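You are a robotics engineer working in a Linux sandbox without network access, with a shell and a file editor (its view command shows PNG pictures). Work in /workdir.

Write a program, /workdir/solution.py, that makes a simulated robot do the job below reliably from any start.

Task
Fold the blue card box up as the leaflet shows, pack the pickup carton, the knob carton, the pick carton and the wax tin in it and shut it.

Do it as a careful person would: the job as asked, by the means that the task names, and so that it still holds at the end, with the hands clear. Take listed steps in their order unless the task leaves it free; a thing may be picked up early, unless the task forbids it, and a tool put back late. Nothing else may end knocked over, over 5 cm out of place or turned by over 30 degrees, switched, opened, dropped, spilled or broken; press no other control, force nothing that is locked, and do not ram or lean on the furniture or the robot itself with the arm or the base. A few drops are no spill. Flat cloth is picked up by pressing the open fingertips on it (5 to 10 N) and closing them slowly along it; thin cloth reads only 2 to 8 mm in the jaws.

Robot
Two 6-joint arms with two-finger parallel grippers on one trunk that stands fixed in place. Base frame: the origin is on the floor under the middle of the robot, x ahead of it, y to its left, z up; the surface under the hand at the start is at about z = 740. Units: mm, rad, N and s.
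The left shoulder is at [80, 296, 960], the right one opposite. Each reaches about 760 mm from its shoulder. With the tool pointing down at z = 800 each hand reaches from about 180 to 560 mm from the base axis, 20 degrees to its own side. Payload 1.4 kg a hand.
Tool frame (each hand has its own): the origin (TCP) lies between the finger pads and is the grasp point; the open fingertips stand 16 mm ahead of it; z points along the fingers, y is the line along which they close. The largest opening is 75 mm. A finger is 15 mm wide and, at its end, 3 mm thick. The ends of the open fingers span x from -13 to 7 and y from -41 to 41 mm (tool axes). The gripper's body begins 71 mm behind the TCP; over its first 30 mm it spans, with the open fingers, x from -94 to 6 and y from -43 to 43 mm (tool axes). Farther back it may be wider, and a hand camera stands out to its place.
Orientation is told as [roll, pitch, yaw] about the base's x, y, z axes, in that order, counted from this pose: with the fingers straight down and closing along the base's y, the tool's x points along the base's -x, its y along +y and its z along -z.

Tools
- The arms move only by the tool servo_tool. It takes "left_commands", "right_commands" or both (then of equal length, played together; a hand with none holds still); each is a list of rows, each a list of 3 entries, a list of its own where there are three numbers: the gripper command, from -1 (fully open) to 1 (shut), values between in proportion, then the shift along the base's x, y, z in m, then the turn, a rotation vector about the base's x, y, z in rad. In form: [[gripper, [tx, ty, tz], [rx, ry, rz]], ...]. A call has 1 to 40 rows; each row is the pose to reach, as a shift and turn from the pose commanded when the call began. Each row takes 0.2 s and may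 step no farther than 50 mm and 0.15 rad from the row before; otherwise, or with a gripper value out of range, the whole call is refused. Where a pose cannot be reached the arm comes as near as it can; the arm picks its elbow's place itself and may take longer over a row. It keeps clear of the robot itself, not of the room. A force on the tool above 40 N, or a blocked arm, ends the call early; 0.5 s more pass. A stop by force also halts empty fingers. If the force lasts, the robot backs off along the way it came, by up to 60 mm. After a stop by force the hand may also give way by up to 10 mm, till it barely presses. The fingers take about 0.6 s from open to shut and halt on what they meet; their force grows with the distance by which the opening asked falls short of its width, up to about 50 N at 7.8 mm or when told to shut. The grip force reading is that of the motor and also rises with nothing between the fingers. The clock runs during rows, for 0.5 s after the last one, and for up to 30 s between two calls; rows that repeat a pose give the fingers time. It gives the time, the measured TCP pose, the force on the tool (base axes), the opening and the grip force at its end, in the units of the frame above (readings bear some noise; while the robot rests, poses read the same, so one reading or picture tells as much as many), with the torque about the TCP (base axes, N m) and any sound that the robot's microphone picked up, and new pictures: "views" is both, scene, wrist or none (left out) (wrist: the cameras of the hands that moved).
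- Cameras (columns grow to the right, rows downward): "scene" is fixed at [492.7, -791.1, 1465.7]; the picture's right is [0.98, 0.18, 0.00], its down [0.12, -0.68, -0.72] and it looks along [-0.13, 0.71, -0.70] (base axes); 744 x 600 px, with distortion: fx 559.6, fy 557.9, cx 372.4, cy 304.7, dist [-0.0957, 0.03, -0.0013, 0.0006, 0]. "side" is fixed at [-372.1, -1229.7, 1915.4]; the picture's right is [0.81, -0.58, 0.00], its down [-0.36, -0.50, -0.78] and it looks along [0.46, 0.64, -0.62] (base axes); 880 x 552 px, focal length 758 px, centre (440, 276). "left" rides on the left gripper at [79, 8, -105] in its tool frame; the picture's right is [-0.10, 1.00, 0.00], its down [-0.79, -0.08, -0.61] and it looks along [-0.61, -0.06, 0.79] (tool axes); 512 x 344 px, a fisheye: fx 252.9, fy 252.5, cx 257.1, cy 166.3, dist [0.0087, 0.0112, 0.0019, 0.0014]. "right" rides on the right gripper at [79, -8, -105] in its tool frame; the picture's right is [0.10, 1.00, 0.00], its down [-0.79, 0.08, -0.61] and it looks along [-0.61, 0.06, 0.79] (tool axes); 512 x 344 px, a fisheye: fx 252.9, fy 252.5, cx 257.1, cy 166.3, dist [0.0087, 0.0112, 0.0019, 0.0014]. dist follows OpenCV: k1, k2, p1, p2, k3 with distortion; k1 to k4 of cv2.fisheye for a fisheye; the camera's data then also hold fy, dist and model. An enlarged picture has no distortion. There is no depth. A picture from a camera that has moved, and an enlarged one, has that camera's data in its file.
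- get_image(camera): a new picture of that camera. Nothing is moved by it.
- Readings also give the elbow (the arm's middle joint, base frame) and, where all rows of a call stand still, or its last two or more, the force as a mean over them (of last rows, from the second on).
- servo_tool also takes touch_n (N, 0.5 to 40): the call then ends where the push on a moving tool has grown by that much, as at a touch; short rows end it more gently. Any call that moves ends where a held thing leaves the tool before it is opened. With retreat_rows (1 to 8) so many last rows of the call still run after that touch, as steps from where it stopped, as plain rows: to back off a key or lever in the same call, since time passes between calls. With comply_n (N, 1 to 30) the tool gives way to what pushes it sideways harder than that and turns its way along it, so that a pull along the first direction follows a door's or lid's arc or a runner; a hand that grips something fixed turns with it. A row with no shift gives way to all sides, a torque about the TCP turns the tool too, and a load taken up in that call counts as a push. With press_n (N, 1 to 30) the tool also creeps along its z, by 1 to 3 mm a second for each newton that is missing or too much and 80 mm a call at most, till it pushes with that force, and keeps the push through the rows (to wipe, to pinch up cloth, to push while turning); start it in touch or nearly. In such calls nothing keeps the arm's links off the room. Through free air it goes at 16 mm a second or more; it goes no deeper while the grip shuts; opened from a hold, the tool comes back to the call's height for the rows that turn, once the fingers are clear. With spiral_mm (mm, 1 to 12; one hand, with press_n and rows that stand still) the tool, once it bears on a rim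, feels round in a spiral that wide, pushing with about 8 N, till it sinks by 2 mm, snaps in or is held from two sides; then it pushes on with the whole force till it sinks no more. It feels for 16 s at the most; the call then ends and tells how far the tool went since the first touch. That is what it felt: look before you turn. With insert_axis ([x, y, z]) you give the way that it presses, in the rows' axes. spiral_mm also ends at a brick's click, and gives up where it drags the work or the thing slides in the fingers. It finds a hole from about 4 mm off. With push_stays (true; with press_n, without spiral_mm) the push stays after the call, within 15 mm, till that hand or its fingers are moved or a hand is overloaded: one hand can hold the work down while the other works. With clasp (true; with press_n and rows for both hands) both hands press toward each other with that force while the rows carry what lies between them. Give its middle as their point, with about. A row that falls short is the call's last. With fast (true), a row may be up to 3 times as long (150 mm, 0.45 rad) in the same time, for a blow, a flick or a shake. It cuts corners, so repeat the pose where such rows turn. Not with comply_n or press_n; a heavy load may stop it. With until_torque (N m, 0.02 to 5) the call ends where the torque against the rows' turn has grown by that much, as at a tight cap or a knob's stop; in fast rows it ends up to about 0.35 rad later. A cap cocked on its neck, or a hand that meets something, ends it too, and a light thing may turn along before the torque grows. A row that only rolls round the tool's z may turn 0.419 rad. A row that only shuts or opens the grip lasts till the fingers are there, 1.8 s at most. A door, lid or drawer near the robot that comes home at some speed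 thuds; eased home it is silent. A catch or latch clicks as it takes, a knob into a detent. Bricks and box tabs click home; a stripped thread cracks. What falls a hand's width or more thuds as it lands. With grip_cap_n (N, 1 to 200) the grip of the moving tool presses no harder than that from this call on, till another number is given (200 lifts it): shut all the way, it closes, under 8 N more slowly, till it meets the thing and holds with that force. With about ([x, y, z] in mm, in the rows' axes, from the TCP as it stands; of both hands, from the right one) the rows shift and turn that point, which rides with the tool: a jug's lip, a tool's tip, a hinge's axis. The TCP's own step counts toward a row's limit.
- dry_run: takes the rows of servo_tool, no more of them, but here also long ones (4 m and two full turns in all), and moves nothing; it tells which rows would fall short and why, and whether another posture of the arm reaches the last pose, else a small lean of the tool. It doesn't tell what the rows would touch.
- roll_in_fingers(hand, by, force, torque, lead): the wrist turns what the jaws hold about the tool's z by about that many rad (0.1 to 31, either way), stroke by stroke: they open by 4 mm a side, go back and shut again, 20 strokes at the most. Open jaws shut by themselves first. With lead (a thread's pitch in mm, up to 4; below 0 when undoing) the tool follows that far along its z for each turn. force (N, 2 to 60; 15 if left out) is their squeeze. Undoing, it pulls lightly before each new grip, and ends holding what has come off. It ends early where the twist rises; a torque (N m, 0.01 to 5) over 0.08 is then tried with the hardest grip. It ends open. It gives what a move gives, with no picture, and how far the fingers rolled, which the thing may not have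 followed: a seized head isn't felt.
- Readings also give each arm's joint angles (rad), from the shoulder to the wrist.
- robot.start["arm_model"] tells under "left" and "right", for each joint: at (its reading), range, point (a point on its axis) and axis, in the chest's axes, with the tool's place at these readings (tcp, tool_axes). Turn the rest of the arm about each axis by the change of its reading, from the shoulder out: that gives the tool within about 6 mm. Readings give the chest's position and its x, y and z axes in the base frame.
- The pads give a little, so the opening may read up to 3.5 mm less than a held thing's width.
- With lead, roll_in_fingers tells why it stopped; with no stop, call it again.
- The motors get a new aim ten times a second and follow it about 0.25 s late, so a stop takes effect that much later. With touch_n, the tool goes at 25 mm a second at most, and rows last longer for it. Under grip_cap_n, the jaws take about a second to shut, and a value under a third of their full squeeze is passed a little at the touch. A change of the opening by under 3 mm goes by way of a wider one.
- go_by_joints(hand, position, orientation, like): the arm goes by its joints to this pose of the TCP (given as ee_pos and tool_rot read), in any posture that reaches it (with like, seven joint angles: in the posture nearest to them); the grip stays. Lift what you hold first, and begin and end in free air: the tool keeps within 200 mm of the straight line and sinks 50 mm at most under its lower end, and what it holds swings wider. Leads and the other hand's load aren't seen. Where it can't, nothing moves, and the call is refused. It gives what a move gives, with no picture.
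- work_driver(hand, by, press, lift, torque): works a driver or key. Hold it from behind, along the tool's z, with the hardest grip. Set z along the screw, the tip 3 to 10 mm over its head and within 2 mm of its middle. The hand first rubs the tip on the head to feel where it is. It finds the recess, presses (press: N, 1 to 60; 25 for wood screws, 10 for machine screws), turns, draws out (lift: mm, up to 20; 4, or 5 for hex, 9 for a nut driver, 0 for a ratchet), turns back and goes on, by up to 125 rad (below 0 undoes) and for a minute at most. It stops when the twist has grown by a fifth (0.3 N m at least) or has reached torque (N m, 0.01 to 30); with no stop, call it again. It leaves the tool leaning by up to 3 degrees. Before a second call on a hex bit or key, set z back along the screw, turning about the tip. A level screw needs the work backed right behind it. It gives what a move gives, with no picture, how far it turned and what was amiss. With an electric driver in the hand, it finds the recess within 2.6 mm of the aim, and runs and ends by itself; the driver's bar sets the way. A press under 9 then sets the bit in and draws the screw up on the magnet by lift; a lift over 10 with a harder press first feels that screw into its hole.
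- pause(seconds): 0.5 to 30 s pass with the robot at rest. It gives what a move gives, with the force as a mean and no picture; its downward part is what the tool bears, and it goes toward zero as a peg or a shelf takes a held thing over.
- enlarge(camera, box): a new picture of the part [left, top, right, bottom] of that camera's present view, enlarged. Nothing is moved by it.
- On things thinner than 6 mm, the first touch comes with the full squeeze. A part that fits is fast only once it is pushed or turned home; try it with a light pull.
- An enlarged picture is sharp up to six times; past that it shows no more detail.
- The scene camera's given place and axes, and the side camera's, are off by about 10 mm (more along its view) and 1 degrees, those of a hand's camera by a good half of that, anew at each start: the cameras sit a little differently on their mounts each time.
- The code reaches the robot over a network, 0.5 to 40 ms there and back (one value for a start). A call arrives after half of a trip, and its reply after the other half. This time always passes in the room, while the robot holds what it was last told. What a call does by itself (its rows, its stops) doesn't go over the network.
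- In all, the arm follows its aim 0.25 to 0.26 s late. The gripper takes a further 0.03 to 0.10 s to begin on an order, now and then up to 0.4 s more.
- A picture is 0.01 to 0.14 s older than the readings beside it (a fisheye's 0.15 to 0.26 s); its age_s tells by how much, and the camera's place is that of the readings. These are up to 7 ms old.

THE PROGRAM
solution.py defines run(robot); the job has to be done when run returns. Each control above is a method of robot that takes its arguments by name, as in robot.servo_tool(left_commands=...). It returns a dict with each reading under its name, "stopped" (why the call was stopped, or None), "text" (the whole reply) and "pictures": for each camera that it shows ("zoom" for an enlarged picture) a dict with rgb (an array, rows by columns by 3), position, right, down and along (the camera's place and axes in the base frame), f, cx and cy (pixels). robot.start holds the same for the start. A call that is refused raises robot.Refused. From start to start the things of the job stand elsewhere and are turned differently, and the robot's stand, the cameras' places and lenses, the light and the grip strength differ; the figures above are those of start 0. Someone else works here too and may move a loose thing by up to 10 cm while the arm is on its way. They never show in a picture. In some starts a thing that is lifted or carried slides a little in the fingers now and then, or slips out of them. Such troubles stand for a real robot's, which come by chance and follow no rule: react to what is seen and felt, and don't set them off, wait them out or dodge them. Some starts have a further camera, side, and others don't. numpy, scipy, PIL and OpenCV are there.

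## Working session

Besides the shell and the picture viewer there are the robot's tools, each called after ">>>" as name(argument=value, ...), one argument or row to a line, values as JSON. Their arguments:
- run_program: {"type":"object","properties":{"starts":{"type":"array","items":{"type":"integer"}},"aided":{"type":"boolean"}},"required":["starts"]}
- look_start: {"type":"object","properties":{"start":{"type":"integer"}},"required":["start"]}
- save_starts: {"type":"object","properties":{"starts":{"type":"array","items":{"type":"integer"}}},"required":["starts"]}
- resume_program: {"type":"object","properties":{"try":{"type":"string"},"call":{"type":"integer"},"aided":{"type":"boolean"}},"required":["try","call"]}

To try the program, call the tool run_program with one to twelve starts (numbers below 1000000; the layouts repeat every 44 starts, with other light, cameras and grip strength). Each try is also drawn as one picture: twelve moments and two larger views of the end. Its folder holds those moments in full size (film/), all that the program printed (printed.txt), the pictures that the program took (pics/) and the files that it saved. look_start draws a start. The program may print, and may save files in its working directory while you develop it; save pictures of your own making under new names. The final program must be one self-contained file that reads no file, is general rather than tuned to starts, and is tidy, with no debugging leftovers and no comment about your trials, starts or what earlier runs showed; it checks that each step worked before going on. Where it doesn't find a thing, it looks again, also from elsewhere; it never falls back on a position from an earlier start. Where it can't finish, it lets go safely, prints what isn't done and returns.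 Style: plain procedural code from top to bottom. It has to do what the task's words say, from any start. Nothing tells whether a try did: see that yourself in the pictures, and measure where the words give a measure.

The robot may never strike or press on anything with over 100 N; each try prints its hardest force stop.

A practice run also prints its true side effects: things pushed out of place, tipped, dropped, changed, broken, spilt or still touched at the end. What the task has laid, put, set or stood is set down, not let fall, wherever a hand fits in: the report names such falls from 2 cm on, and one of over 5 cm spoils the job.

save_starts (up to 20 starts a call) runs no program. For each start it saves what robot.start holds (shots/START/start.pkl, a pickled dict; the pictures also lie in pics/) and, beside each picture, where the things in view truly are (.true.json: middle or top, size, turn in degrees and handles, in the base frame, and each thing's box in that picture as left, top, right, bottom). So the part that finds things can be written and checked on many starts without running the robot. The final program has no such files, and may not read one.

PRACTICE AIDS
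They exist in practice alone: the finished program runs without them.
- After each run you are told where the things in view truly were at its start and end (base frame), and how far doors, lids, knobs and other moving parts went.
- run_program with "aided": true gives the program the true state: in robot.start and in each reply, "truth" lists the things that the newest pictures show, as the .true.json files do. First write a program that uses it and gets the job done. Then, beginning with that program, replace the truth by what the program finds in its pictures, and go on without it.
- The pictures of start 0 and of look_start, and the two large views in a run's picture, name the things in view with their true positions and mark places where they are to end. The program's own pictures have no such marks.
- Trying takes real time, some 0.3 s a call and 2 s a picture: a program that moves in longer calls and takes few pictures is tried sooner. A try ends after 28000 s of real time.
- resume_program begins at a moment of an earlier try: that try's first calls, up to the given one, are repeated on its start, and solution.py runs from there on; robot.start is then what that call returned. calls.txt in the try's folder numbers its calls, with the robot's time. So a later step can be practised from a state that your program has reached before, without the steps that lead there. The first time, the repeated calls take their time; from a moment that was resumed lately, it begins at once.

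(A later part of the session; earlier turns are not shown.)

```bash
cd /workdir/dev/src; cat 4_plan.py 5_motion.py
```

```text
# ---------------------------------------------------------------- clearances

# Balls that cover an arm: link, centre in its axes, radius, and the finger that it rides on.
ARM_BALLS = [(1, 60, 0, 60, 30, 0), (1, 131, 0, 55, 36, 0), (1, 190, 0, 60, 28, 0), (2, 4, 13, -2, 41, 0),
             (2, 1, -17, -1, 38, 0), (2, 71, 0, -79, 36, 0), (2, 67, 0, -48, 33, 0), (3, -10, 0, 2, 35, 0),
             (3, 0, 0, -26, 31, 0), (4, -44, 0, -110, 30, 0), (4, 86, 0, -124, 15, 0), (4, 41, 0, -116, 7, 0)]
ARM_BALLS += [(4, x, y, -80, 11, 0) for x in (-5, -45, -85) for y in (-35, 35)]
FINGER_BALLS = [(4, x, f * r, TIP[2] - d, r, f) for f in (-1, 1) for d, r in ((12, 3), (28, 4.5), (48, 6.5), (70, 8.5))
                for x in (7 - r, -3 - 0.42 * d, r - 13 - 0.84 * d)]
BALLS = np.array(ARM_BALLS + FINGER_BALLS, float)
RADII = BALLS[:, 4]
BODY = len(ARM_BALLS)
PLATE = np.array([[-200, -480, 845], [160, 480, 905]])  # what the arms stand on
AMPLE = 22.0  # more clearance than this is no better

room = {'near': 0.0, 'far': 900.0}  # x of the table's near edge and of the leaflet's foot


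def balls_at(hand, q, gap):
    parts = links(hand, q)
    centres = []
    for link in range(1, 5):
        origin, R = parts[link]
        own = BALLS[BALLS[:, 0] == link]
        local = own[:, 1:4] + np.multiply.outer(np.multiply.outer(gap, own[:, 5]), [0, 0.5, 0])
        centres.append(origin[..., None, :] + local @ np.swapaxes(R, -1, -2))
    return np.concatenate(centres, -2)


def off_room(balls):
    """Clearance from the robot's own stand, the table and the leaning leaflet."""
    plate = norm(np.maximum(np.maximum(PLATE[0] - balls, balls - PLATE[1]), 0), axis=-1) - RADII - 3
    leaflet = 0.82 * (room['far'] + 0.7 * (balls[..., 2] - TABLE) - balls[..., 0]) - RADII
    table = balls[..., :BODY, 2] - RADII[:BODY] - TABLE
    return np.minimum(np.minimum(plate, leaflet).min(-1), table.min(-1))


def off_panels(balls, states, names=FOLDS):
    """Clearance from those of the named panels that are raised in these states."""
    least = np.full(balls.shape[:-2], 99.0)
    for state, name in product(states, names):
        if outline(state, name)[:, 2].max() > TABLE + 8:
            R, t = frame(state, name)
            local = (balls - t) @ R
            gaps = np.hypot(np.maximum(beyond_outline(name, local[..., :2]), 0), local[..., 2]) - RADII
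            least = np.minimum(least, gaps.min(-1) - HALF_CARD)
    return least


def off_arm(balls, others):
    """Clearance from the other arm in all of the given poses."""
    others = others.reshape(-1, len(BALLS), 3)
    flat = others.reshape(-1, 3)
    squares = (balls * balls).sum(-1)[..., None] + (flat * flat).sum(-1) - 2 * balls @ flat.T
    return ((np.sqrt(np.maximum(squares, 0)) - np.tile(RADII, len(others))).min(-1) - RADII).min(-1) - 6


def off_limits(slack):
    """The joints' distance from their stops, as a clearance."""
    return 4 * deg(slack) - 8


def sweep(hand, way):
    """The arm's balls along a way, and its least clearance from the room and the joints' stops."""
    q, slack = inverse(hand, np.array([w.p for w in way]), np.array([w.R for w in way]))
    balls = balls_at(hand, q, np.array([w.gap for w in way]))
    least = min(off_limits(slack).min(), off_room(balls).min())
    if least > -20:
        aims = q + [joint_give(hand, qi, w.load) for qi, w in zip(q, way)]
        least = min(least, off_limits(np.minimum(aims - JOINT_MIN, JOINT_MAX - aims).min()) + 8)
    return balls, least


# ---------------------------------------------------------------- choosing hands and grasps

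HOLD_POSES = [(lean, from_rotvec(rad(lean) * np.array([cos(toward), sin(toward), 0])) @ spin(2, rad(yaw)) @ DOWNWARD)
              for lean, toward in [(0, 0)] + list(product((15, 28, 40), range(0, 360, 30)))
              for yaw in range(-180, 180, 30)]
# Places to hold the box down: u, v and a cost.
ON_FLOOR = [(u, v, abs(u) / 30) for u in (-60, -30, 0, 30, 60) for v in (-50, -20, 15, 50)]
ON_FRONT = [(u, v, v / 12) for u in (-60, -20, 20, 60) for v in (110, 165)]
ON_LID = [(u, v, abs(u) / 30) for u in (-60, -30, 0, 30, 60) for v in (-155, -185, -220)]

Plan = namedtuple('Plan', 'score hand grasp balls hold')


def options(**choices):
    """All grasps that these choices give, the earlier choices being the preferred ones."""
    return [(1.5 * sum(rank for rank, _ in picks), {key: value for key, (_, value) in zip(choices, picks)})
            for picks in product(*map(enumerate, choices.values()))]


def plan_hold(hand, states, spots, others):
    """The best way for this hand to press the box down, clear of the folding and the other arm."""
    spots = [s for s in spots if over_floor(states[0], s[0], s[1], 0)[0] > room['near'] + 25]
    if not spots:
        return -99, None
    tips = np.array([over_floor(states[0], u, v, 2 * HALF_CARD) for u, v, _ in spots])
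    spot, pose = np.divmod(np.arange(len(spots) * len(HOLD_POSES)), len(HOLD_POSES))
    R = np.array([R for _, R in HOLD_POSES])[pose]
    cost = (np.array([lean for lean, _ in HOLD_POSES])[pose] / 12) ** 2 + np.array(spots)[spot, 2]
    q, slack = inverse(hand, tips[spot] - R @ TIP, R)
    usable = np.flatnonzero(off_limits(slack) > 0)
    best = (-99, None)
    for chunk in np.array_split(usable[np.argsort(cost[usable])], 1 + len(usable) // 150):
        if not len(chunk) or best[0] > AMPLE - cost[chunk[0]]:
            break
        balls = balls_at(hand, q[chunk], np.zeros(len(chunk)))
        least = np.min([off_limits(slack[chunk]), off_room(balls), off_arm(balls, others),
                        1.5 * off_panels(balls, states)], 0)
        score = np.minimum(least, AMPLE) - cost[chunk] * np.clip(least / AMPLE, 0, 0.9)
        k = chunk[score.argmax()]
        if score.max() > best[0]:
            best = (score.max(), (spots[spot[k]][:2], R[k]))
    return best


def plan(box, make_way, grasps, touched=(), states=None, spots=None):
    """The best grasp for a move and, if spots are given, how the other hand holds the box."""
    still = [name for name in FOLDS if name not in carried_by(touched)]
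    rated = []
    for cost, grasp in grasps:
        balls, least = sweep(grasp['hand'], make_way(grasp))
        if least > -20:
            least = min(least, 1.5 * off_panels(balls, [box], still).min() + 6)
        score = min(least, AMPLE) - cost * np.clip(least / AMPLE, 0, 0.9)
        rated.append(Plan(score, grasp['hand'], grasp, balls, None))
    rated.sort(key=lambda option: -option.score)
    if spots is None:
        return rated[0]
    best = rated[0]._replace(score=-99)
    for option in rated[:10]:
        if option.score <= best.score or best.score > 12:
            break
        score, hold = plan_hold(OTHER[option.hand], states, spots, option.balls)
        if min(score, option.score) > best.score:
            best = option._replace(score=min(score, option.score), hold=hold)
    return best


def plan_lift(box, name):
    def on_table(grasp):
        return lift_way(box, name, grasp)[1].p[0] > room['near'] + 12 + 36 * (name in ('side-', 'wing-'))
    reach = 12 if name.startswith('wing') else 35
    grasps = options(hand=('right', 'left'), flip=(1, -1), along=(0, -reach, reach), pitch=(3, -3))
    grasps = [option for option in grasps if on_table(option[1])]
    return plan(box, lambda grasp: lift_way(box, name, grasp), grasps, [name]) if grasps else None


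def fold_way(box, name, grasp, over):
    if over < box[name] + 25:
        return nudge_way(box, name, grasp, over)
    return (ear_way if 'ear' in name else push_way)(box, name, grasp, over)


def plan_fold(box, name, over):
    if 'ear' in name:
        grasps = options(hand=('left', 'right'), yaw=(0, 180), lean=(20, 35), pitch=(0, -15, 15, -30, 30))
    else:
        reach = 15 if name.startswith('wing') else 45
        grasps = options(hand=('right', 'left'), flip=(1, -1), along=(0, -reach, reach), pitch=(0, -12, 12, -22, 22))
    if 'lid' in lineage(name):
        spots = ON_LID
    else:
        spots = ON_FLOOR + (ON_FRONT if name.startswith('side') and box['inner'] < 5 else [])

    def key_poses(grasp):
        before, during, after = fold_way(box, name, grasp, over)
        return before + during[3::4] + [during[-1], after[-1]]
    states = [{**box, name: angle} for angle in np.linspace(box[name], over, 5)]
    return plan(box, key_poses, grasps, [name], states, spots)


def plan_roll(box):
    def key_poses(grasp):
        return roll_way(box, grasp)[::2] + [astride_front(box, grasp, height, 38) for height in (7, 70)]
    states = [state for state, _ in roll_states(box)[::2]]
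    return plan(box, key_poses, options(hand=('left',), pitch=(0, -6, 6)), ['front', 'side+', 'side-'], states,
                [spot for spot in ON_FLOOR if abs(spot[0]) < 40 and spot[1] < 0])


def plan_carry(box, goal):
    walls = [name for name in ('front', 'side-', 'side+') if box[name] > 70]
    grasps = options(hand=('right', 'left'), wall=walls, flip=(1, -1), along=(0, -40, 40), pitch=(0, -15, 15, -28, 28))

    def key_poses(grasp):
        return [pinch_wall(state, grasp['wall'], grasp, height, 36) for state in (box, goal) for height in (25, 80)]
    return plan(box, key_poses, grasps, FOLDS)


# ---------------------------------------------------------------- moving the arms

link = {}  # the robot
now = {}  # its latest readings
# For each arm: its goal (a way point), the aim last sent, the lead that makes up for joint
# friction, the true joints less the read ones, and where it holds the box down, if it does.
arms = {}
box = {}  # the box as it is believed to be


def measured(hand):
    R = Rotation.from_euler('xyz', now[hand + '_tool_rot']).as_matrix() @ DOWNWARD
    return Way(np.array(now[hand + '_ee_pos'], float), R, opening(hand))


def opening(hand):
    return float(np.clip(now[hand + '_finger_gap'], 0, 75))


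def true_joints(hand):
    return joints_at(hand, measured(hand)) + arms[hand]['offset']


def true_pose(hand):
    return Way(*forward(hand, true_joints(hand)), opening(hand))


def goal(hand):
    return arms[hand]['goal']


def balls_of(hand):
    return balls_at(hand, true_joints(hand), opening(hand))


def between(a, b, s):
    return Way(a.p + (b.p - a.p) * s, from_rotvec(to_rotvec(b.R @ a.R.T) * s) @ a.R, b.gap,
               a.load + (b.load - a.load) * s)


def apart(a, b):
    return norm(a.p - b.p), norm(to_rotvec(a.R @ b.R.T))


def send(hand, aims, **extra):
    """Plays aims as rows of servo_tool. Gives False where a held thing slipped out meanwhile."""
    arm, kept = arms[hand], True
    while aims:
        rows, last = [], arm['aim']
        for aim in aims:
            far, turned = apart(last, aim)
            count = 1 + int(max(far / 48, turned / 0.14))
            rows += [between(last, aim, (i + 1) / count) for i in range(count)]
            last = aim
        commands = [[float(np.clip(1 - row.gap / 37.5, -1, 1)), ((row.p - arm['aim'].p) / 1000).tolist(),
                     to_rotvec(row.R @ arm['aim'].R.T).tolist()] for row in rows[:40]]
        now.update(link['robot'].servo_tool(**{hand + '_commands': commands}, **extra))
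        arm['aim'], aims, stop = rows[:40][-1], rows[40:], now['stopped']
        if 'click' in now['text']:
            link['clicked'] = True
        if stop:  # a stop sets both arms' aims back to where the arms are
            holding = arms[OTHER[hand]]['aim']
            for each in SIDE:
                arms[each]['aim'] = measured(each)._replace(gap=arms[each]['aim'].gap)
            if 'left the tool' not in stop:
                raise Setback(stop)
            kept, aims = False, rows[int(stop.split('row ')[1].split()[0]) - 1:]
            send(OTHER[hand], [holding])
    return kept


def play(hand, rows):
    """Sends true way points, making up for the joints' offsets, friction and give."""
    arm, aims = arms[hand], []
    lead, before = arm['lead'], joints_at(hand, arm['goal'])
    for row in rows:
        q, slack = inverse(hand, row.p, row.R)
        lead = np.clip(lead + 1.5 * (q - before), np.minimum(-JOINT_FRICTION, lead), np.maximum(JOINT_FRICTION, lead))
        aim, before = q - arm['offset'] + lead + joint_give(hand, q, row.load), q
        if min(slack, (aim - JOINT_MIN).min(), (JOINT_MAX - aim).min()) < -0.09:
            raise Setback('out of reach')
        aims.append(Way(*forward(hand, np.clip(aim, JOINT_MIN + 0.006, JOINT_MAX - 0.006)), row.gap))
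    arm.update(goal=rows[-1], lead=lead)
    return send(hand, aims)


def move(hand, *ways, step=30):
    """Goes through way points, at most `step` mm a row."""
    rows, last = [], goal(hand)
    for way in ways:
        far, turned = apart(last, way)
        change = way.gap - last.gap
        count = max(1, int(np.ceil(max(far / step, turned / min(0.12, step / 60), abs(change) / max(1.5 * step, 6.5),
                                       norm((way.load - last.load)[:3]) / 3) - 1e-6)))
        stages = max(1, min(count, int(abs(change) / 3.2)))  # the fingers take no smaller steps
        for s in np.arange(1, count + 1) / count:
            rows.append(between(last, way, s)._replace(gap=last.gap + change * np.ceil(s * stages - 1e-9) / stages))
        last = way
    return play(hand, rows)


def grip(hand, gap, rows=3):
    return play(hand, [goal(hand)._replace(gap=gap)] * rows)


def settle(hand, within=1.2, times=2):
    """Makes up for what the joints' friction has left of the way."""
    arm = arms[hand]
    for _ in range(times):
        if norm(true_pose(hand).p - goal(hand).p) < within:
            return
        short = joints_at(hand, goal(hand)) - true_joints(hand)
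        arm['lead'] = np.clip(arm['lead'] + short * (1 + 0.5 * (short * arm['lead'] < 0)),
                              -3 * JOINT_FRICTION, 3 * JOINT_FRICTION)
        play(hand, [goal(hand)])


def wait(seconds):
    now.update(link['robot'].pause(seconds=seconds))


def set_offset(hand, offset):
    """Takes a new estimate of the joints' offsets without moving the arm."""
    arm = arms[hand]
    p, R = forward(hand, joints_at(hand, arm['goal']) + offset - arm['offset'])
    arm.update(goal=arm['goal']._replace(p=p, R=R), offset=offset)


def raised(hand, p, R, height):
    """Joint angles for these poses, lifted until the hand's lowest point is at this height."""
    corners = np.array([(0, 40, 16), (0, -40, 16), (90, 0, -115), (-94, 43, -71), (-94, -43, -71)])
    lowest = p[..., 2] + (R[..., 2, :] @ corners.T).min(-1)
    q = inverse(hand, p + np.maximum(0, height - lowest)[..., None] * UP, R)[0]
    return np.clip(q, JOINT_MIN + 0.05, JOINT_MAX - 0.05)


def route(hand, target):
    """The joint angles of a free way to the target, and whether the other arm is clear of it."""
    ends = np.array([joints_at(hand, goal(hand)), joints_at(hand, target)])
    other, best = balls_of(OTHER[hand]), None
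    for height, first, last in product((815, 860, 920, 990), (0, 130), (0, 130)):
        stops = [ends[0]]
        for way, aside in ((goal(hand), 0), (goal(hand), first), (target, last), (target, 0)):
            low = min(height, 860) if max(first, last) and not aside else height
            stops.append(raised(hand, way.p + [0, SIDE[hand] * aside, 0], way.R, low))
        stops.append(ends[1])
        legs = [np.linspace(a, b, 2 + int(np.abs(b - a).max() / 0.06))[1:] for a, b in zip(stops, stops[1:])
                if np.abs(b - a).max() > 1e-3]
        legs = [raised(hand, *forward(hand, leg), min(height, 860, TABLE + 75)) if 0 < i < len(legs) - 1 else leg
                for i, leg in enumerate(legs)]
        q = np.vstack([ends[:1], *legs])
        balls = balls_at(hand, q, np.full(len(q), max(target.gap, goal(hand).gap)))
        clear = np.array([off_arm(balls, other), off_room(balls), off_panels(balls, [box])])
        lack = np.maximum(np.minimum(12, clear[:, [0, -1]].min(1) - 3) - clear.min(1), 0)
        cost = 10 * lack.sum() + np.abs(np.diff(q, axis=0)).max(1).sum()
        if best is None or cost < best[0]:
            best = (cost, q, lack[0] < 4 and clear[0, -1] > 0)
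        if not lack.any() and not max(first, last):
            break
    return best[1:]


def travel(hand, target, *then):
    """Goes over everything to the target, and on through further way points."""
    let_go(hand)
    q, free = route(hand, target)
    if not free and arms[OTHER[hand]]['hold'] is None and not is_parked(OTHER[hand]):
        park(OTHER[hand])
        q, free = route(hand, target)
    set_offset(hand, rad(belief['mean'][OFFSETS[hand]]))
    gap = min(goal(hand).gap, target.gap)
    ways, last = [], q[0]
    for qi in q[1:-1]:
        if np.abs(qi - last).max() > 0.065:
            ways.append(Way(*forward(hand, qi), gap if len(ways) < 2 else target.gap))
            last = qi
    return move(hand, *ways, target, *then, step=45)


def parking(hand):
    return Way(np.array([290, 330.0 * SIDE[hand], 990]), DOWNWARD, goal(hand).gap)


def is_parked(hand):
    return norm(goal(hand).p - parking(hand).p) < 40


def park(hand):
    if not is_parked(hand):
        travel(hand, parking(hand))


def hold_down(hand, u, v, R, force, height=2 * HALF_CARD):
    """Presses the box on the table with the shut fingertips."""
    def at(above, down=0.0):
        return fingertip(over_floor(box, u, v, height + above), R, 0, -down * UP)
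    travel(hand, at(45), at(7))
    settle(hand, 2)
    move(hand, at(-4), at(-2, bearable(deg(np.arccos(-R[2, 2])), force)), step=4)
    arms[hand]['hold'] = (u, v)
    expect_slide(2.5)


def brace(hand, force):
    """Changes the force of a hand that holds the box down."""
    way = goal(hand)
    move(hand, fingertip(way.p + way.R @ TIP, way.R, 0, force))


def let_go(hand):
    if arms[hand]['hold'] is not None:
        arms[hand]['hold'] = None
        way = goal(hand)
        move(hand, shifted(way, 2 * UP), shifted(way, 10 * UP), step=8)
        expect_slide(2.5)


def back_off():
    """After a setback: takes all force off, opens pinching fingers and lifts both hands clear."""
    for hand in sorted(SIDE, key=lambda each: arms[each]['hold'] is not None):
        pose, asked = true_pose(hand), goal(hand).gap
        arms[hand].update(goal=pose._replace(gap=asked), lead=np.zeros(6), hold=None)
        if pose.gap > asked + 1.5:
            grip(hand, min(75, pose.gap + 16))
        if pose.p[2] < 900:
            move(hand, Way(*forward(hand, raised(hand, pose.p + 15 * UP, pose.R, 830)), goal(hand).gap), step=15)
    expect_slide(8)
```

```bash
cd /workdir/dev/src; cat 6_sight.py; cat ../off.py
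```

```text
# ---------------------------------------------------------------- seeing the box
# One Gaussian belief holds the box's state and, for each arm, its joints' lasting offsets,
# their further offsets in the present posture, and its camera's offset on its mount.

STATE_KEYS = ['x', 'y', 'turn'] + FOLDS
OFFSETS, POSTURE, MOUNT = ({hand: len(STATE_KEYS) + 18 * i + 6 * k + np.arange(6) for i, hand in enumerate(SIDE)}
                           for k in range(3))
belief = {}
lenses = {}
Shot = namedtuple('Shot', 'hand q rgb blue contrast seen')
Camera = namedtuple('Camera', 'position axes lens')
Edges = namedtuple('Edges', 'points pixels normals panel weight')


def start_belief(start):
    spread = np.r_[200, 200, 40, np.full(len(FOLDS), 0.3), np.tile(np.r_[[1.2] * 6, [0.3] * 6, [7] * 3, [0.6] * 3], 2)]
    belief.update(mean=np.r_[400, -130, np.zeros(len(spread) - 2)], cov=np.diag(spread ** 2))
    box.update(state_of(belief['mean']))
    for hand in SIDE:
        picture, tool = start['pictures'][hand], measured(hand)
        axes = np.array([picture[k] for k in ('right', 'down', 'along')]).T
        lenses[hand] = dict(at=(picture['position'] - tool.p) @ tool.R, dist=picture['dist'],
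                            axes=Rotation.from_matrix(tool.R.T @ axes).as_matrix(),
                            focal=np.array([picture['f'], picture['fy']]),
                            centre=np.array([picture['cx'], picture['cy']]))


def state_of(mean):
    return dict(zip(STATE_KEYS, map(float, mean)))


def redraw(index, value, spread):
    belief['mean'][index] = value
    belief['cov'][index] = belief['cov'][:, index] = 0
    belief['cov'][index, index] = np.square(spread)


def expect(spread, values):
    """Sets what a move should have made of some of the box's state."""
    for key, value in values.items():
        redraw(STATE_KEYS.index(key), value, spread / 2 if key == 'turn' else spread)
    box.update(values)


def expect_slide(spread):
    """A touch may have shifted the box, and its raised panels a little."""
    loose = [3 + i for i, name in enumerate(FOLDS) if box[name] > 4]
    belief['cov'][[0, 1, 2], [0, 1, 2]] += np.square([spread, spread, spread / 2.5])
    belief['cov'][loose, loose] += 1.5 ** 2


def doubt(key):
    index = STATE_KEYS.index(key)
    return np.sqrt(belief['cov'][index, index])


def camera(shot, mean=None):
    mean = belief['mean'] if mean is None else mean
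    hand, lens = shot.hand, lenses[shot.hand]
    p, R = forward(hand, shot.q + rad(mean[OFFSETS[hand]] + mean[POSTURE[hand]]))
    mount = mean[MOUNT[hand]]
    return Camera(p + R @ (lens['at'] + mount[:3]), R @ from_rotvec(rad(mount[3:])) @ lens['axes'], lens)


def project(cam, points):
    local = (points - cam.position) @ cam.axes
    radius = np.hypot(local[..., 0], local[..., 1]) + 1e-9
    angle = np.minimum(np.arctan2(radius, local[..., 2]), 1.6)
    bent = angle * np.polyval([*cam.lens['dist'][::-1], 1], angle * angle)
    return local[..., :2] * (bent / radius)[..., None] * cam.lens['focal'] + cam.lens['centre']


def sample(image, pixels, order=1):
    return ndimage.map_coordinates(image, [pixels[..., 1], pixels[..., 0]], order=order)


def fill_hull(mask, pixels, value):
    hull = cv2.convexHull(np.round(np.clip(pixels, -2000, 2000) * 8).astype(np.int32))
    cv2.fillConvexPoly(mask, hull, value, shift=3)


def unhidden(shot):
    """The pixels of a picture that neither arm covers."""
    cam, mask = camera(shot), np.ones(shot.rgb.shape[:2], np.uint8)
    tool = true_pose(shot.hand)
    parts = [[(x, f * (tool.gap / 2 + y), TIP[2] - d) for d in (0, 40, 78) for x in (8, -13 - 0.84 * d)
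              for y in (0, 3.5 + 0.26 * d)] for f in (-1, 1)]
    parts.append(list(product((-94, -40, 8), (-62, 0, 62), (-95, -58))))
    for part in parts:
        fill_hull(mask, project(cam, tool.p + np.array(part) @ tool.R.T), 0)
    ring = np.array([(cos(a), sin(a), 0) for a in range(0, 360, 45)]) @ cam.axes.T
    other = balls_of(OTHER[shot.hand])
    for group in ([0, 1, 2], [2, 3, 4], [3, 4, 5, 6], [3, 7, 8], [8, 9], [9, 10, 11], list(range(12, len(BALLS)))):
        if ((other[group] - cam.position) @ cam.axes[:, 2]).min() > 5:
            fill_hull(mask, project(cam, other[group, None] + (RADII[group, None, None] + 5) * ring).reshape(-1, 2), 0)
    rows, columns = np.indices(mask.shape)
    mask[np.hypot(columns - cam.lens['centre'][0], rows - cam.lens['centre'][1]) > 275] = 0
    return cv2.erode(mask, np.ones((9, 9), np.uint8), borderValue=0)


def make_shot(hand, rgb):
    """A picture with its blueness (1 on the card, 0 or less on all else) and its free pixels."""
    redraw(POSTURE[hand], 0, 0.3 + 0.06 * norm(goal(hand).load[:3]))
    smooth = cv2.GaussianBlur(rgb.astype(np.float32), (0, 0), 0.7)
    blue = (smooth[..., 2] - smooth[..., 0]) / (smooth.sum(-1) + 40)
    card = blue[blue > 0.1]
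    shot = Shot(hand, joints_at(hand, measured(hand)), smooth, blue / (np.median(card) if len(card) > 500 else 0.25),
                smooth[..., 2] - 0.8 * smooth[..., 0], None)
    return shot._replace(seen=unhidden(shot))


def take_shot(hand):
    now['pictures'] = {}
    send(hand, [arms[hand]['aim']], views='wrist')
    pictures = now['pictures'] if hand in now['pictures'] else link['robot'].get_image(camera=hand)['pictures']
    return make_shot(hand, pictures[hand]['rgb'])


def rim_samples(name, spacing=6.0):
    """Points round a panel: u, v, the outward direction, and whether the card is cut there."""
    corners, rows = PANELS[name].outline, []
    hinges = [other for other in FOLDS if name in (other, PANELS[other].parent)]
    for a, b in zip(corners, np.roll(corners, -1, 0)):
        length = norm(b - a)
        along = (b - a) / length
        cut = all(np.abs((np.array([a, b]) - PANELS[other].hinge) @ PANELS[other].outward).max() > 0.1 for other in hinges)
        rows += [(*(a + along * s), along[1], -along[0], cut) for s in np.arange(4, length - 3, spacing)]
    return np.array(rows)


RIMS = {name: rim_samples(name) for name in PANELS}


def first_hit(frames, origin, rays):
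    """How far along each ray, in ray lengths, it first meets the card."""
    nearest = np.full(len(rays), np.inf)
    for name, (R, t) in frames.items():
        start, step = (origin - t) @ R, rays @ R
        s = -start[2] / np.where(np.abs(step[:, 2]) < 1e-9, 1e-9, step[:, 2])
        hit = (s > 0) & (s < nearest) & (beyond_outline(name, start[:2] + s[:, None] * step[:, :2]) < 0)
        nearest[hit] = s[hit]
    return nearest


def edges_in_view(shot, mean, names=PANELS):
    """The places at which the picture should show blue card ending against something else."""
    cam, state = camera(shot, mean), state_of(mean)
    frames = {name: frame(state, name) for name in PANELS}
    parts = []
    for index, (name, (R, t)) in enumerate(frames.items()):
        if name in names:
            rim, face = RIMS[name], R[:, 2] * np.sign((cam.position - t) @ R[:, 2])
            parts.append(np.c_[rim[:, :2] @ R[:, :2].T + t + HALF_CARD * face, rim[:, 2:4] @ R[:, :2].T,
                               np.tile(face, (len(rim), 1)), rim[:, 4], np.full(len(rim), index)])
    parts = np.vstack(parts)
    parts = parts[sample(shot.seen, project(cam, parts[:, :3]), 0) > 0]
    points, outward, face, cut = parts[:, :3], parts[:, 3:6], parts[:, 6:9], parts[:, 9] > 0
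    rays, along = points - cam.position, np.cross(face, outward)
    pixel = norm(rays, axis=1) / cam.lens['focal'][0]
    aside = np.cross(along, rays)
    aside *= (np.sign((aside * outward).sum(1)) / (norm(aside, axis=1) + 1e-9))[:, None]
    rim_width = -2 * HALF_CARD * (face * aside).sum(1) * cut / pixel
    open_view = first_hit(frames, cam.position, rays - 1.5 * pixel[:, None] * aside) > 1 - 1 / (pixel * 253)
    against_card = np.isfinite(first_hit(frames, cam.position, rays + 3 * pixel[:, None] * aside))
    keep = open_view & (~against_card | (rim_width > 2.2)) & (norm(np.cross(along, rays), axis=1) > 70 * pixel)
    points = points[keep]
    pixels = project(cam, points)
    normals = (project(cam, points + along[keep]) - pixels)[:, ::-1] * [1, -1]
    normals *= (np.sign((normals * (project(cam, points + aside[keep]) - pixels)).sum(1)) / norm(normals, axis=1))[:, None]
    return Edges(points, pixels, normals, parts[keep, 10].astype(int), np.where(cut[keep], 1.0, 0.4))


def find_edges(shot, edges, reach):
    """How far along its normal each edge lies in the picture; NaN where there is none."""
    s = np.arange(-reach.max() - 3, reach.max() + 3.1, 0.5)
    lines = edges.pixels[:, None] + edges.normals[:, None] * s[:, None]
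    blue, contrast, seen = sample(shot.blue, lines), sample(shot.contrast, lines), sample(shot.seen, lines, 0)
    drop = contrast[:, 3:-7] - contrast[:, 7:-3]
    inside, outside = blue[:, 1:-11], blue[:, 10:-2]
    left, peak, right, s = drop[:, :-2], drop[:, 1:-1], drop[:, 2:], s[6:-6]
    good = ((peak >= left) & (peak > right) & (peak > 5) & (inside > 0.4) & (inside - outside > 0.3)
            & (seen[:, 10:-2] > 0) & (np.abs(s) <= reach[:, None]))
    rating = good * np.minimum(inside - outside, 1) * np.exp(-0.7 * (s / reach[:, None]) ** 2)
    i, k = np.arange(len(rating)), rating.argmax(1)
    bend = np.minimum(left[i, k] - 2 * peak[i, k] + right[i, k], -1e-6)
    return np.where(good[i, k], s[k] + np.clip(0.25 * (left[i, k] - right[i, k]) / bend, -0.5, 0.5), np.nan)


def edge_slopes(shot, mean, edges):
    """How each edge moves along its normal, in pixels, with each number of the belief."""
    hand, cam, state, points = shot.hand, camera(shot, mean), state_of(mean), edges.points
    gradient = np.stack([((project(cam, points + 0.5 * e) - edges.pixels) * edges.normals).sum(1) / 0.5
                         for e in np.eye(3)], 1)

    def about(axis, pivot):
        return rad((np.cross(points - pivot, gradient) * axis).sum(1))
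    slopes = np.zeros((len(points), len(mean)))
    slopes[:, :2] = gradient[:, :2]
    slopes[:, 2] = about(UP, frame(state)[1])
    for i, name in enumerate(FOLDS):
        pivot, axes = hinge(state, name)
        moved = [list(PANELS).index(other) for other in carried_by([name])]
        slopes[:, 3 + i] = about(axes[:, 0], pivot) * np.isin(edges.panel, moved)
    q = shot.q + rad(mean[OFFSETS[hand]] + mean[POSTURE[hand]])
    slopes[:, OFFSETS[hand]] = slopes[:, POSTURE[hand]] = -np.stack([about(*j) for j in zip(*joint_axes(hand, q))], 1)
    R = forward(hand, q)[1]
    slopes[:, MOUNT[hand]] = -np.c_[gradient @ R, np.stack([about(axis, cam.position) for axis in R.T], 1)]
    return slopes


def fit(shot, mean, prior, names=PANELS, widest=24.0):
    """Fits the belief to the named panels' edges. Gives its mean and covariance."""
    mean, cov, stiffness = mean.copy(), belief['cov'], np.linalg.inv(belief['cov'])
    for widest in np.maximum(widest * 0.62 ** np.arange(8), 2.5):
        edges = edges_in_view(shot, mean, names)
        if len(edges.points) < 8:
            break
        slopes = edge_slopes(shot, mean, edges)
        reach = np.clip(3 * np.sqrt(((slopes @ belief['cov']) * slopes).sum(1)), 2.5, widest)
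        off = find_edges(shot, edges, reach)
        found = np.isfinite(off)
        slopes, off, scale, change = slopes[found], off[found], np.maximum(reach[found] / 3, 0.8), np.zeros(len(mean))
        for _ in range(4):
            weight = edges.weight[found] / (1 + ((off - slopes @ change) / scale) ** 2) / np.maximum(scale, 1.5) ** 2
            cov = np.linalg.inv(stiffness + slopes.T * weight @ slopes)
            change = cov @ (slopes.T @ (weight * off) + stiffness @ (prior - mean))
        mean += change
    return mean, (cov + cov.T) / 2


def agreement(shot, mean, names=PANELS):
    """For each edge that should be in view: its panel, its weight, and whether it is there."""
    edges = edges_in_view(shot, mean, names)
    if not len(edges.points):
        return edges.panel, edges.weight, np.zeros(0, bool)
    return edges.panel, edges.weight, np.isfinite(find_edges(shot, edges, np.full(len(edges.points), 1.8)))


def scan_fold(shot, mean, name):
    """The angle of a fold that agrees best with the picture."""
    index = STATE_KEYS.index(name)
    angles = np.arange(-30 if 'ear' in name else -2, 126, 2.0)
    ratings = []
    for angle in angles:
        trial = mean.copy()
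        trial[index] = angle
        _, weight, there = agreement(shot, trial, carried_by([name]))
        ratings.append((weight * (there - 0.4)).sum() - 0.5 * np.log1p(((angle - mean[index]) / doubt(name)) ** 2))
    return angles[np.argmax(np.convolve(ratings, [0.25, 0.5, 0.25], 'same'))]


def search_box(shot, mean, span, turns):
    """The box's place, within a span of the believed one, that best covers the picture's blue."""
    cam, state = camera(shot, mean), state_of(mean)
    frames = {name: frame(state, name) for name in PANELS}
    R, t = frames['floor']
    card, around = [], []
    for name, (Q, s) in frames.items():
        rim = RIMS[name][::6]
        card.append((rim[:, :2] - 6 * rim[:, 2:4]) @ Q[:, :2].T + s)
        around.append((rim[:, :2] + 12 * rim[:, 2:4]) @ Q[:, :2].T + s)
    card, around = np.vstack(card), np.vstack(around)
    around = around[np.isinf(first_hit(frames, cam.position, around - cam.position))]
    local = (np.vstack([card, around]) - t) @ R
    signs = np.r_[np.ones(len(card)), -np.ones(len(around)) * len(card) / len(around)]
    evidence = cv2.GaussianBlur((2 * np.clip(2 * shot.blue, 0, 1) - 1) * shot.seen, (0, 0), 2.5)
    signs_on_blue, best = np.maximum(evidence, 0) + 0.35 * np.minimum(evidence, 0), mean[:3]
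    for span, turns, count in ((span, turns, 21), (span / 7, turns / 7, 7)):
        shifts = np.array([(*best[:2] + d, t[2]) for d in product(np.linspace(-span, span, count), repeat=2)])
        turns = best[2] + np.linspace(-turns, turns, count)
        ratings = np.array([sample(signs_on_blue, project(cam, shifts[:, None] + local @ spin(2, rad(turn)).T), 0) @ signs
                            for turn in turns])
        i, k = np.unravel_index(ratings.argmax(), ratings.shape)
        best = np.r_[shifts[k, :2], turns[i]]
    return best


def quality(shot, mean):
    _, weight, there = agreement(shot, mean)
    return (weight * there).sum() / (weight.sum() + 8)


def study(shot):
    """Brings the belief up to date with a picture. Tells whether the picture bore it out."""
    prior = belief['mean'].copy()
    loose = [name for name in FOLDS if doubt(name) > 6]
    firm = [name for name in PANELS if name not in carried_by(loose)]
    mean = fit(shot, prior, prior, firm)[0] if doubt('x') < 50 else prior
    _, weight, there = agreement(shot, mean, firm)
    lost = doubt('x') >= 50 or (weight * there).sum() < 0.65 * weight.sum()
    kept = belief['cov'].copy()
    if lost:
        start = prior.copy()
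        start[:3] = search_box(shot, prior, *((220, 60) if doubt('x') >= 50 else (120, 35)))
        belief['cov'][[0, 1, 2], [0, 1, 2]] += np.square([12, 12, 5])
        other = fit(shot, start, start, firm)[0]
        if quality(shot, other) > quality(shot, mean) + 0.05:
            mean, prior = other, start
        else:
            belief['cov'] = kept.copy()
    panel, _, there = agreement(shot, mean)
    for index, name in enumerate(PANELS):  # a panel that is not where it should be is sought, too
        own = there[panel == index]
        if name != 'floor' and (name in loose or len(own) > 7 and own.mean() < 0.3):
            trial = mean.copy()
            trial[2 + index] = scan_fold(shot, mean, name)
            if name in loose or quality(shot, trial) > quality(shot, mean) + 0.03:
                mean = trial
                prior[2 + index] = mean[2 + index]
                belief['cov'][2 + index, 2 + index] += 8 ** 2
                panel, _, there = agreement(shot, mean)
    mean, cov = fit(shot, mean, prior, widest=4.0)
    if quality(shot, mean) < 0.55:
        belief['cov'] = kept
        return False
    panel, _, there = agreement(shot, mean)
    unsure = {name: box[name] for name in loose
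              if there[np.isin(panel, [list(PANELS).index(n) for n in carried_by([name])])].sum() < 6}
    belief.update(mean=mean, cov=cov)
    box.update(state_of(mean))
    expect(15, unsure)
    set_offset(shot.hand, rad(mean[OFFSETS[shot.hand]] + mean[POSTURE[shot.hand]]))
    return True


def calibrate_mount(shots):
    """Finds the open fingertips, dark in every picture, and from them the camera's place."""
    hand = shots[0].hand
    brightest = np.max([shot.rgb.max(-1) / np.percentile(shot.rgb.max(-1), 75) for shot in shots], 0)
    dark = np.clip((0.75 - brightest) / 0.4, 0, 1)
    labels = ndimage.label(dark > 0.5)[0]
    gripper = labels == np.bincount(labels[-40:, 150:360].ravel())[1:].argmax() + 1
    tool = forward(hand, shots[0].q)
    tips = tool[0] + np.array([(5.0, -39, 16), (5.0, 39, 16)]) @ tool[1].T
    mean = belief['mean'] * 0
    found = []
    for column, row in np.round(project(camera(shots[0], mean), tips)).astype(int):
        window = np.s_[row - 45:row + 55, column - 45:column + 45]
        part = dark[window] * ndimage.binary_dilation(gripper[window], iterations=2)
        widths = part.sum(1)
        top = np.argmax(widths > 2.5)
        if not 0 < top < 90 or widths[top + 8] > 18:
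            return False
        middle = (part[top:top + 2] * np.arange(90)).sum() / widths[top:top + 2].sum()
        found.append((column - 45 + middle, row - 45 + np.interp(2.5, widths[top - 1:top + 1], [top - 1, top])))
    index, cov = MOUNT[hand], belief['cov'][np.ix_(MOUNT[hand], MOUNT[hand])]
    for _ in range(4):
        def pixels(change):
            trial = mean.copy()
            trial[index] += change
            return project(camera(shots[0], trial), tips).ravel()
        slopes = np.array([(pixels(0.01 * e) - pixels(0)) / 0.01 for e in np.eye(6)]).T
        gain = cov @ slopes.T @ np.linalg.inv(slopes @ cov @ slopes.T + 0.6 ** 2 * np.eye(4))
        mean[index] = gain @ (np.ravel(found) - pixels(0) + slopes @ mean[index])
    belief['mean'][index] = mean[index]
    belief['cov'][np.ix_(index, index)] = cov - gain @ slopes @ cov
    return True


"""offline helpers: loads the sources into this namespace"""
import glob,time,sys,pickle,json,os
exec(''.join(open(f).read() for f in sorted(glob.glob('/workdir/dev/src/[0-9]_*.py'))))
np.set_printoptions(precision=1,suppress=True,linewidth=170)
def boot(r):
    now.clear(); now.update(r)
    for h in SIDE: arms[h]=dict(goal=measured(h),aim=measured(h),lead=np.zeros(6),offset=np.zeros(6),hold=None)
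    start_belief(r)
def truth_of(s):
    T={}
    for f in glob.glob(f'/workdir/shots/{s}/pics/*.true.json'):
        for t in json.load(open(f))['things']: T[t['name']]=t
    return T
def overlay(shot,mean=None,k=1.5,g=0.7):
    mean=belief['mean'] if mean is None else mean
    im=(255*(np.clip(shot.rgb,0,255)/255)**g).astype(np.uint8); im[shot.seen==0]//=2
    im=cv2.resize(im,None,fx=k,fy=k,interpolation=cv2.INTER_CUBIC)
    e=edges_in_view(shot,mean); there=agreement(shot,mean)[2]
    for p,t in zip(e.pixels,there): cv2.circle(im,tuple(np.round((p+.5)*k-.5).astype(int).tolist()),1,(0,255,0) if t else (255,0,0),-1)
    return im
def montage(ims,cols,path='/tmp/m.png'):
    ims=list(ims)
    while len(ims)%cols: ims.append(ims[0]*0)
    cv2.imwrite(path,np.vstack([np.hstack(ims[i:i+cols]) for i in range(0,len(ims),cols)])[...,::-1])
```

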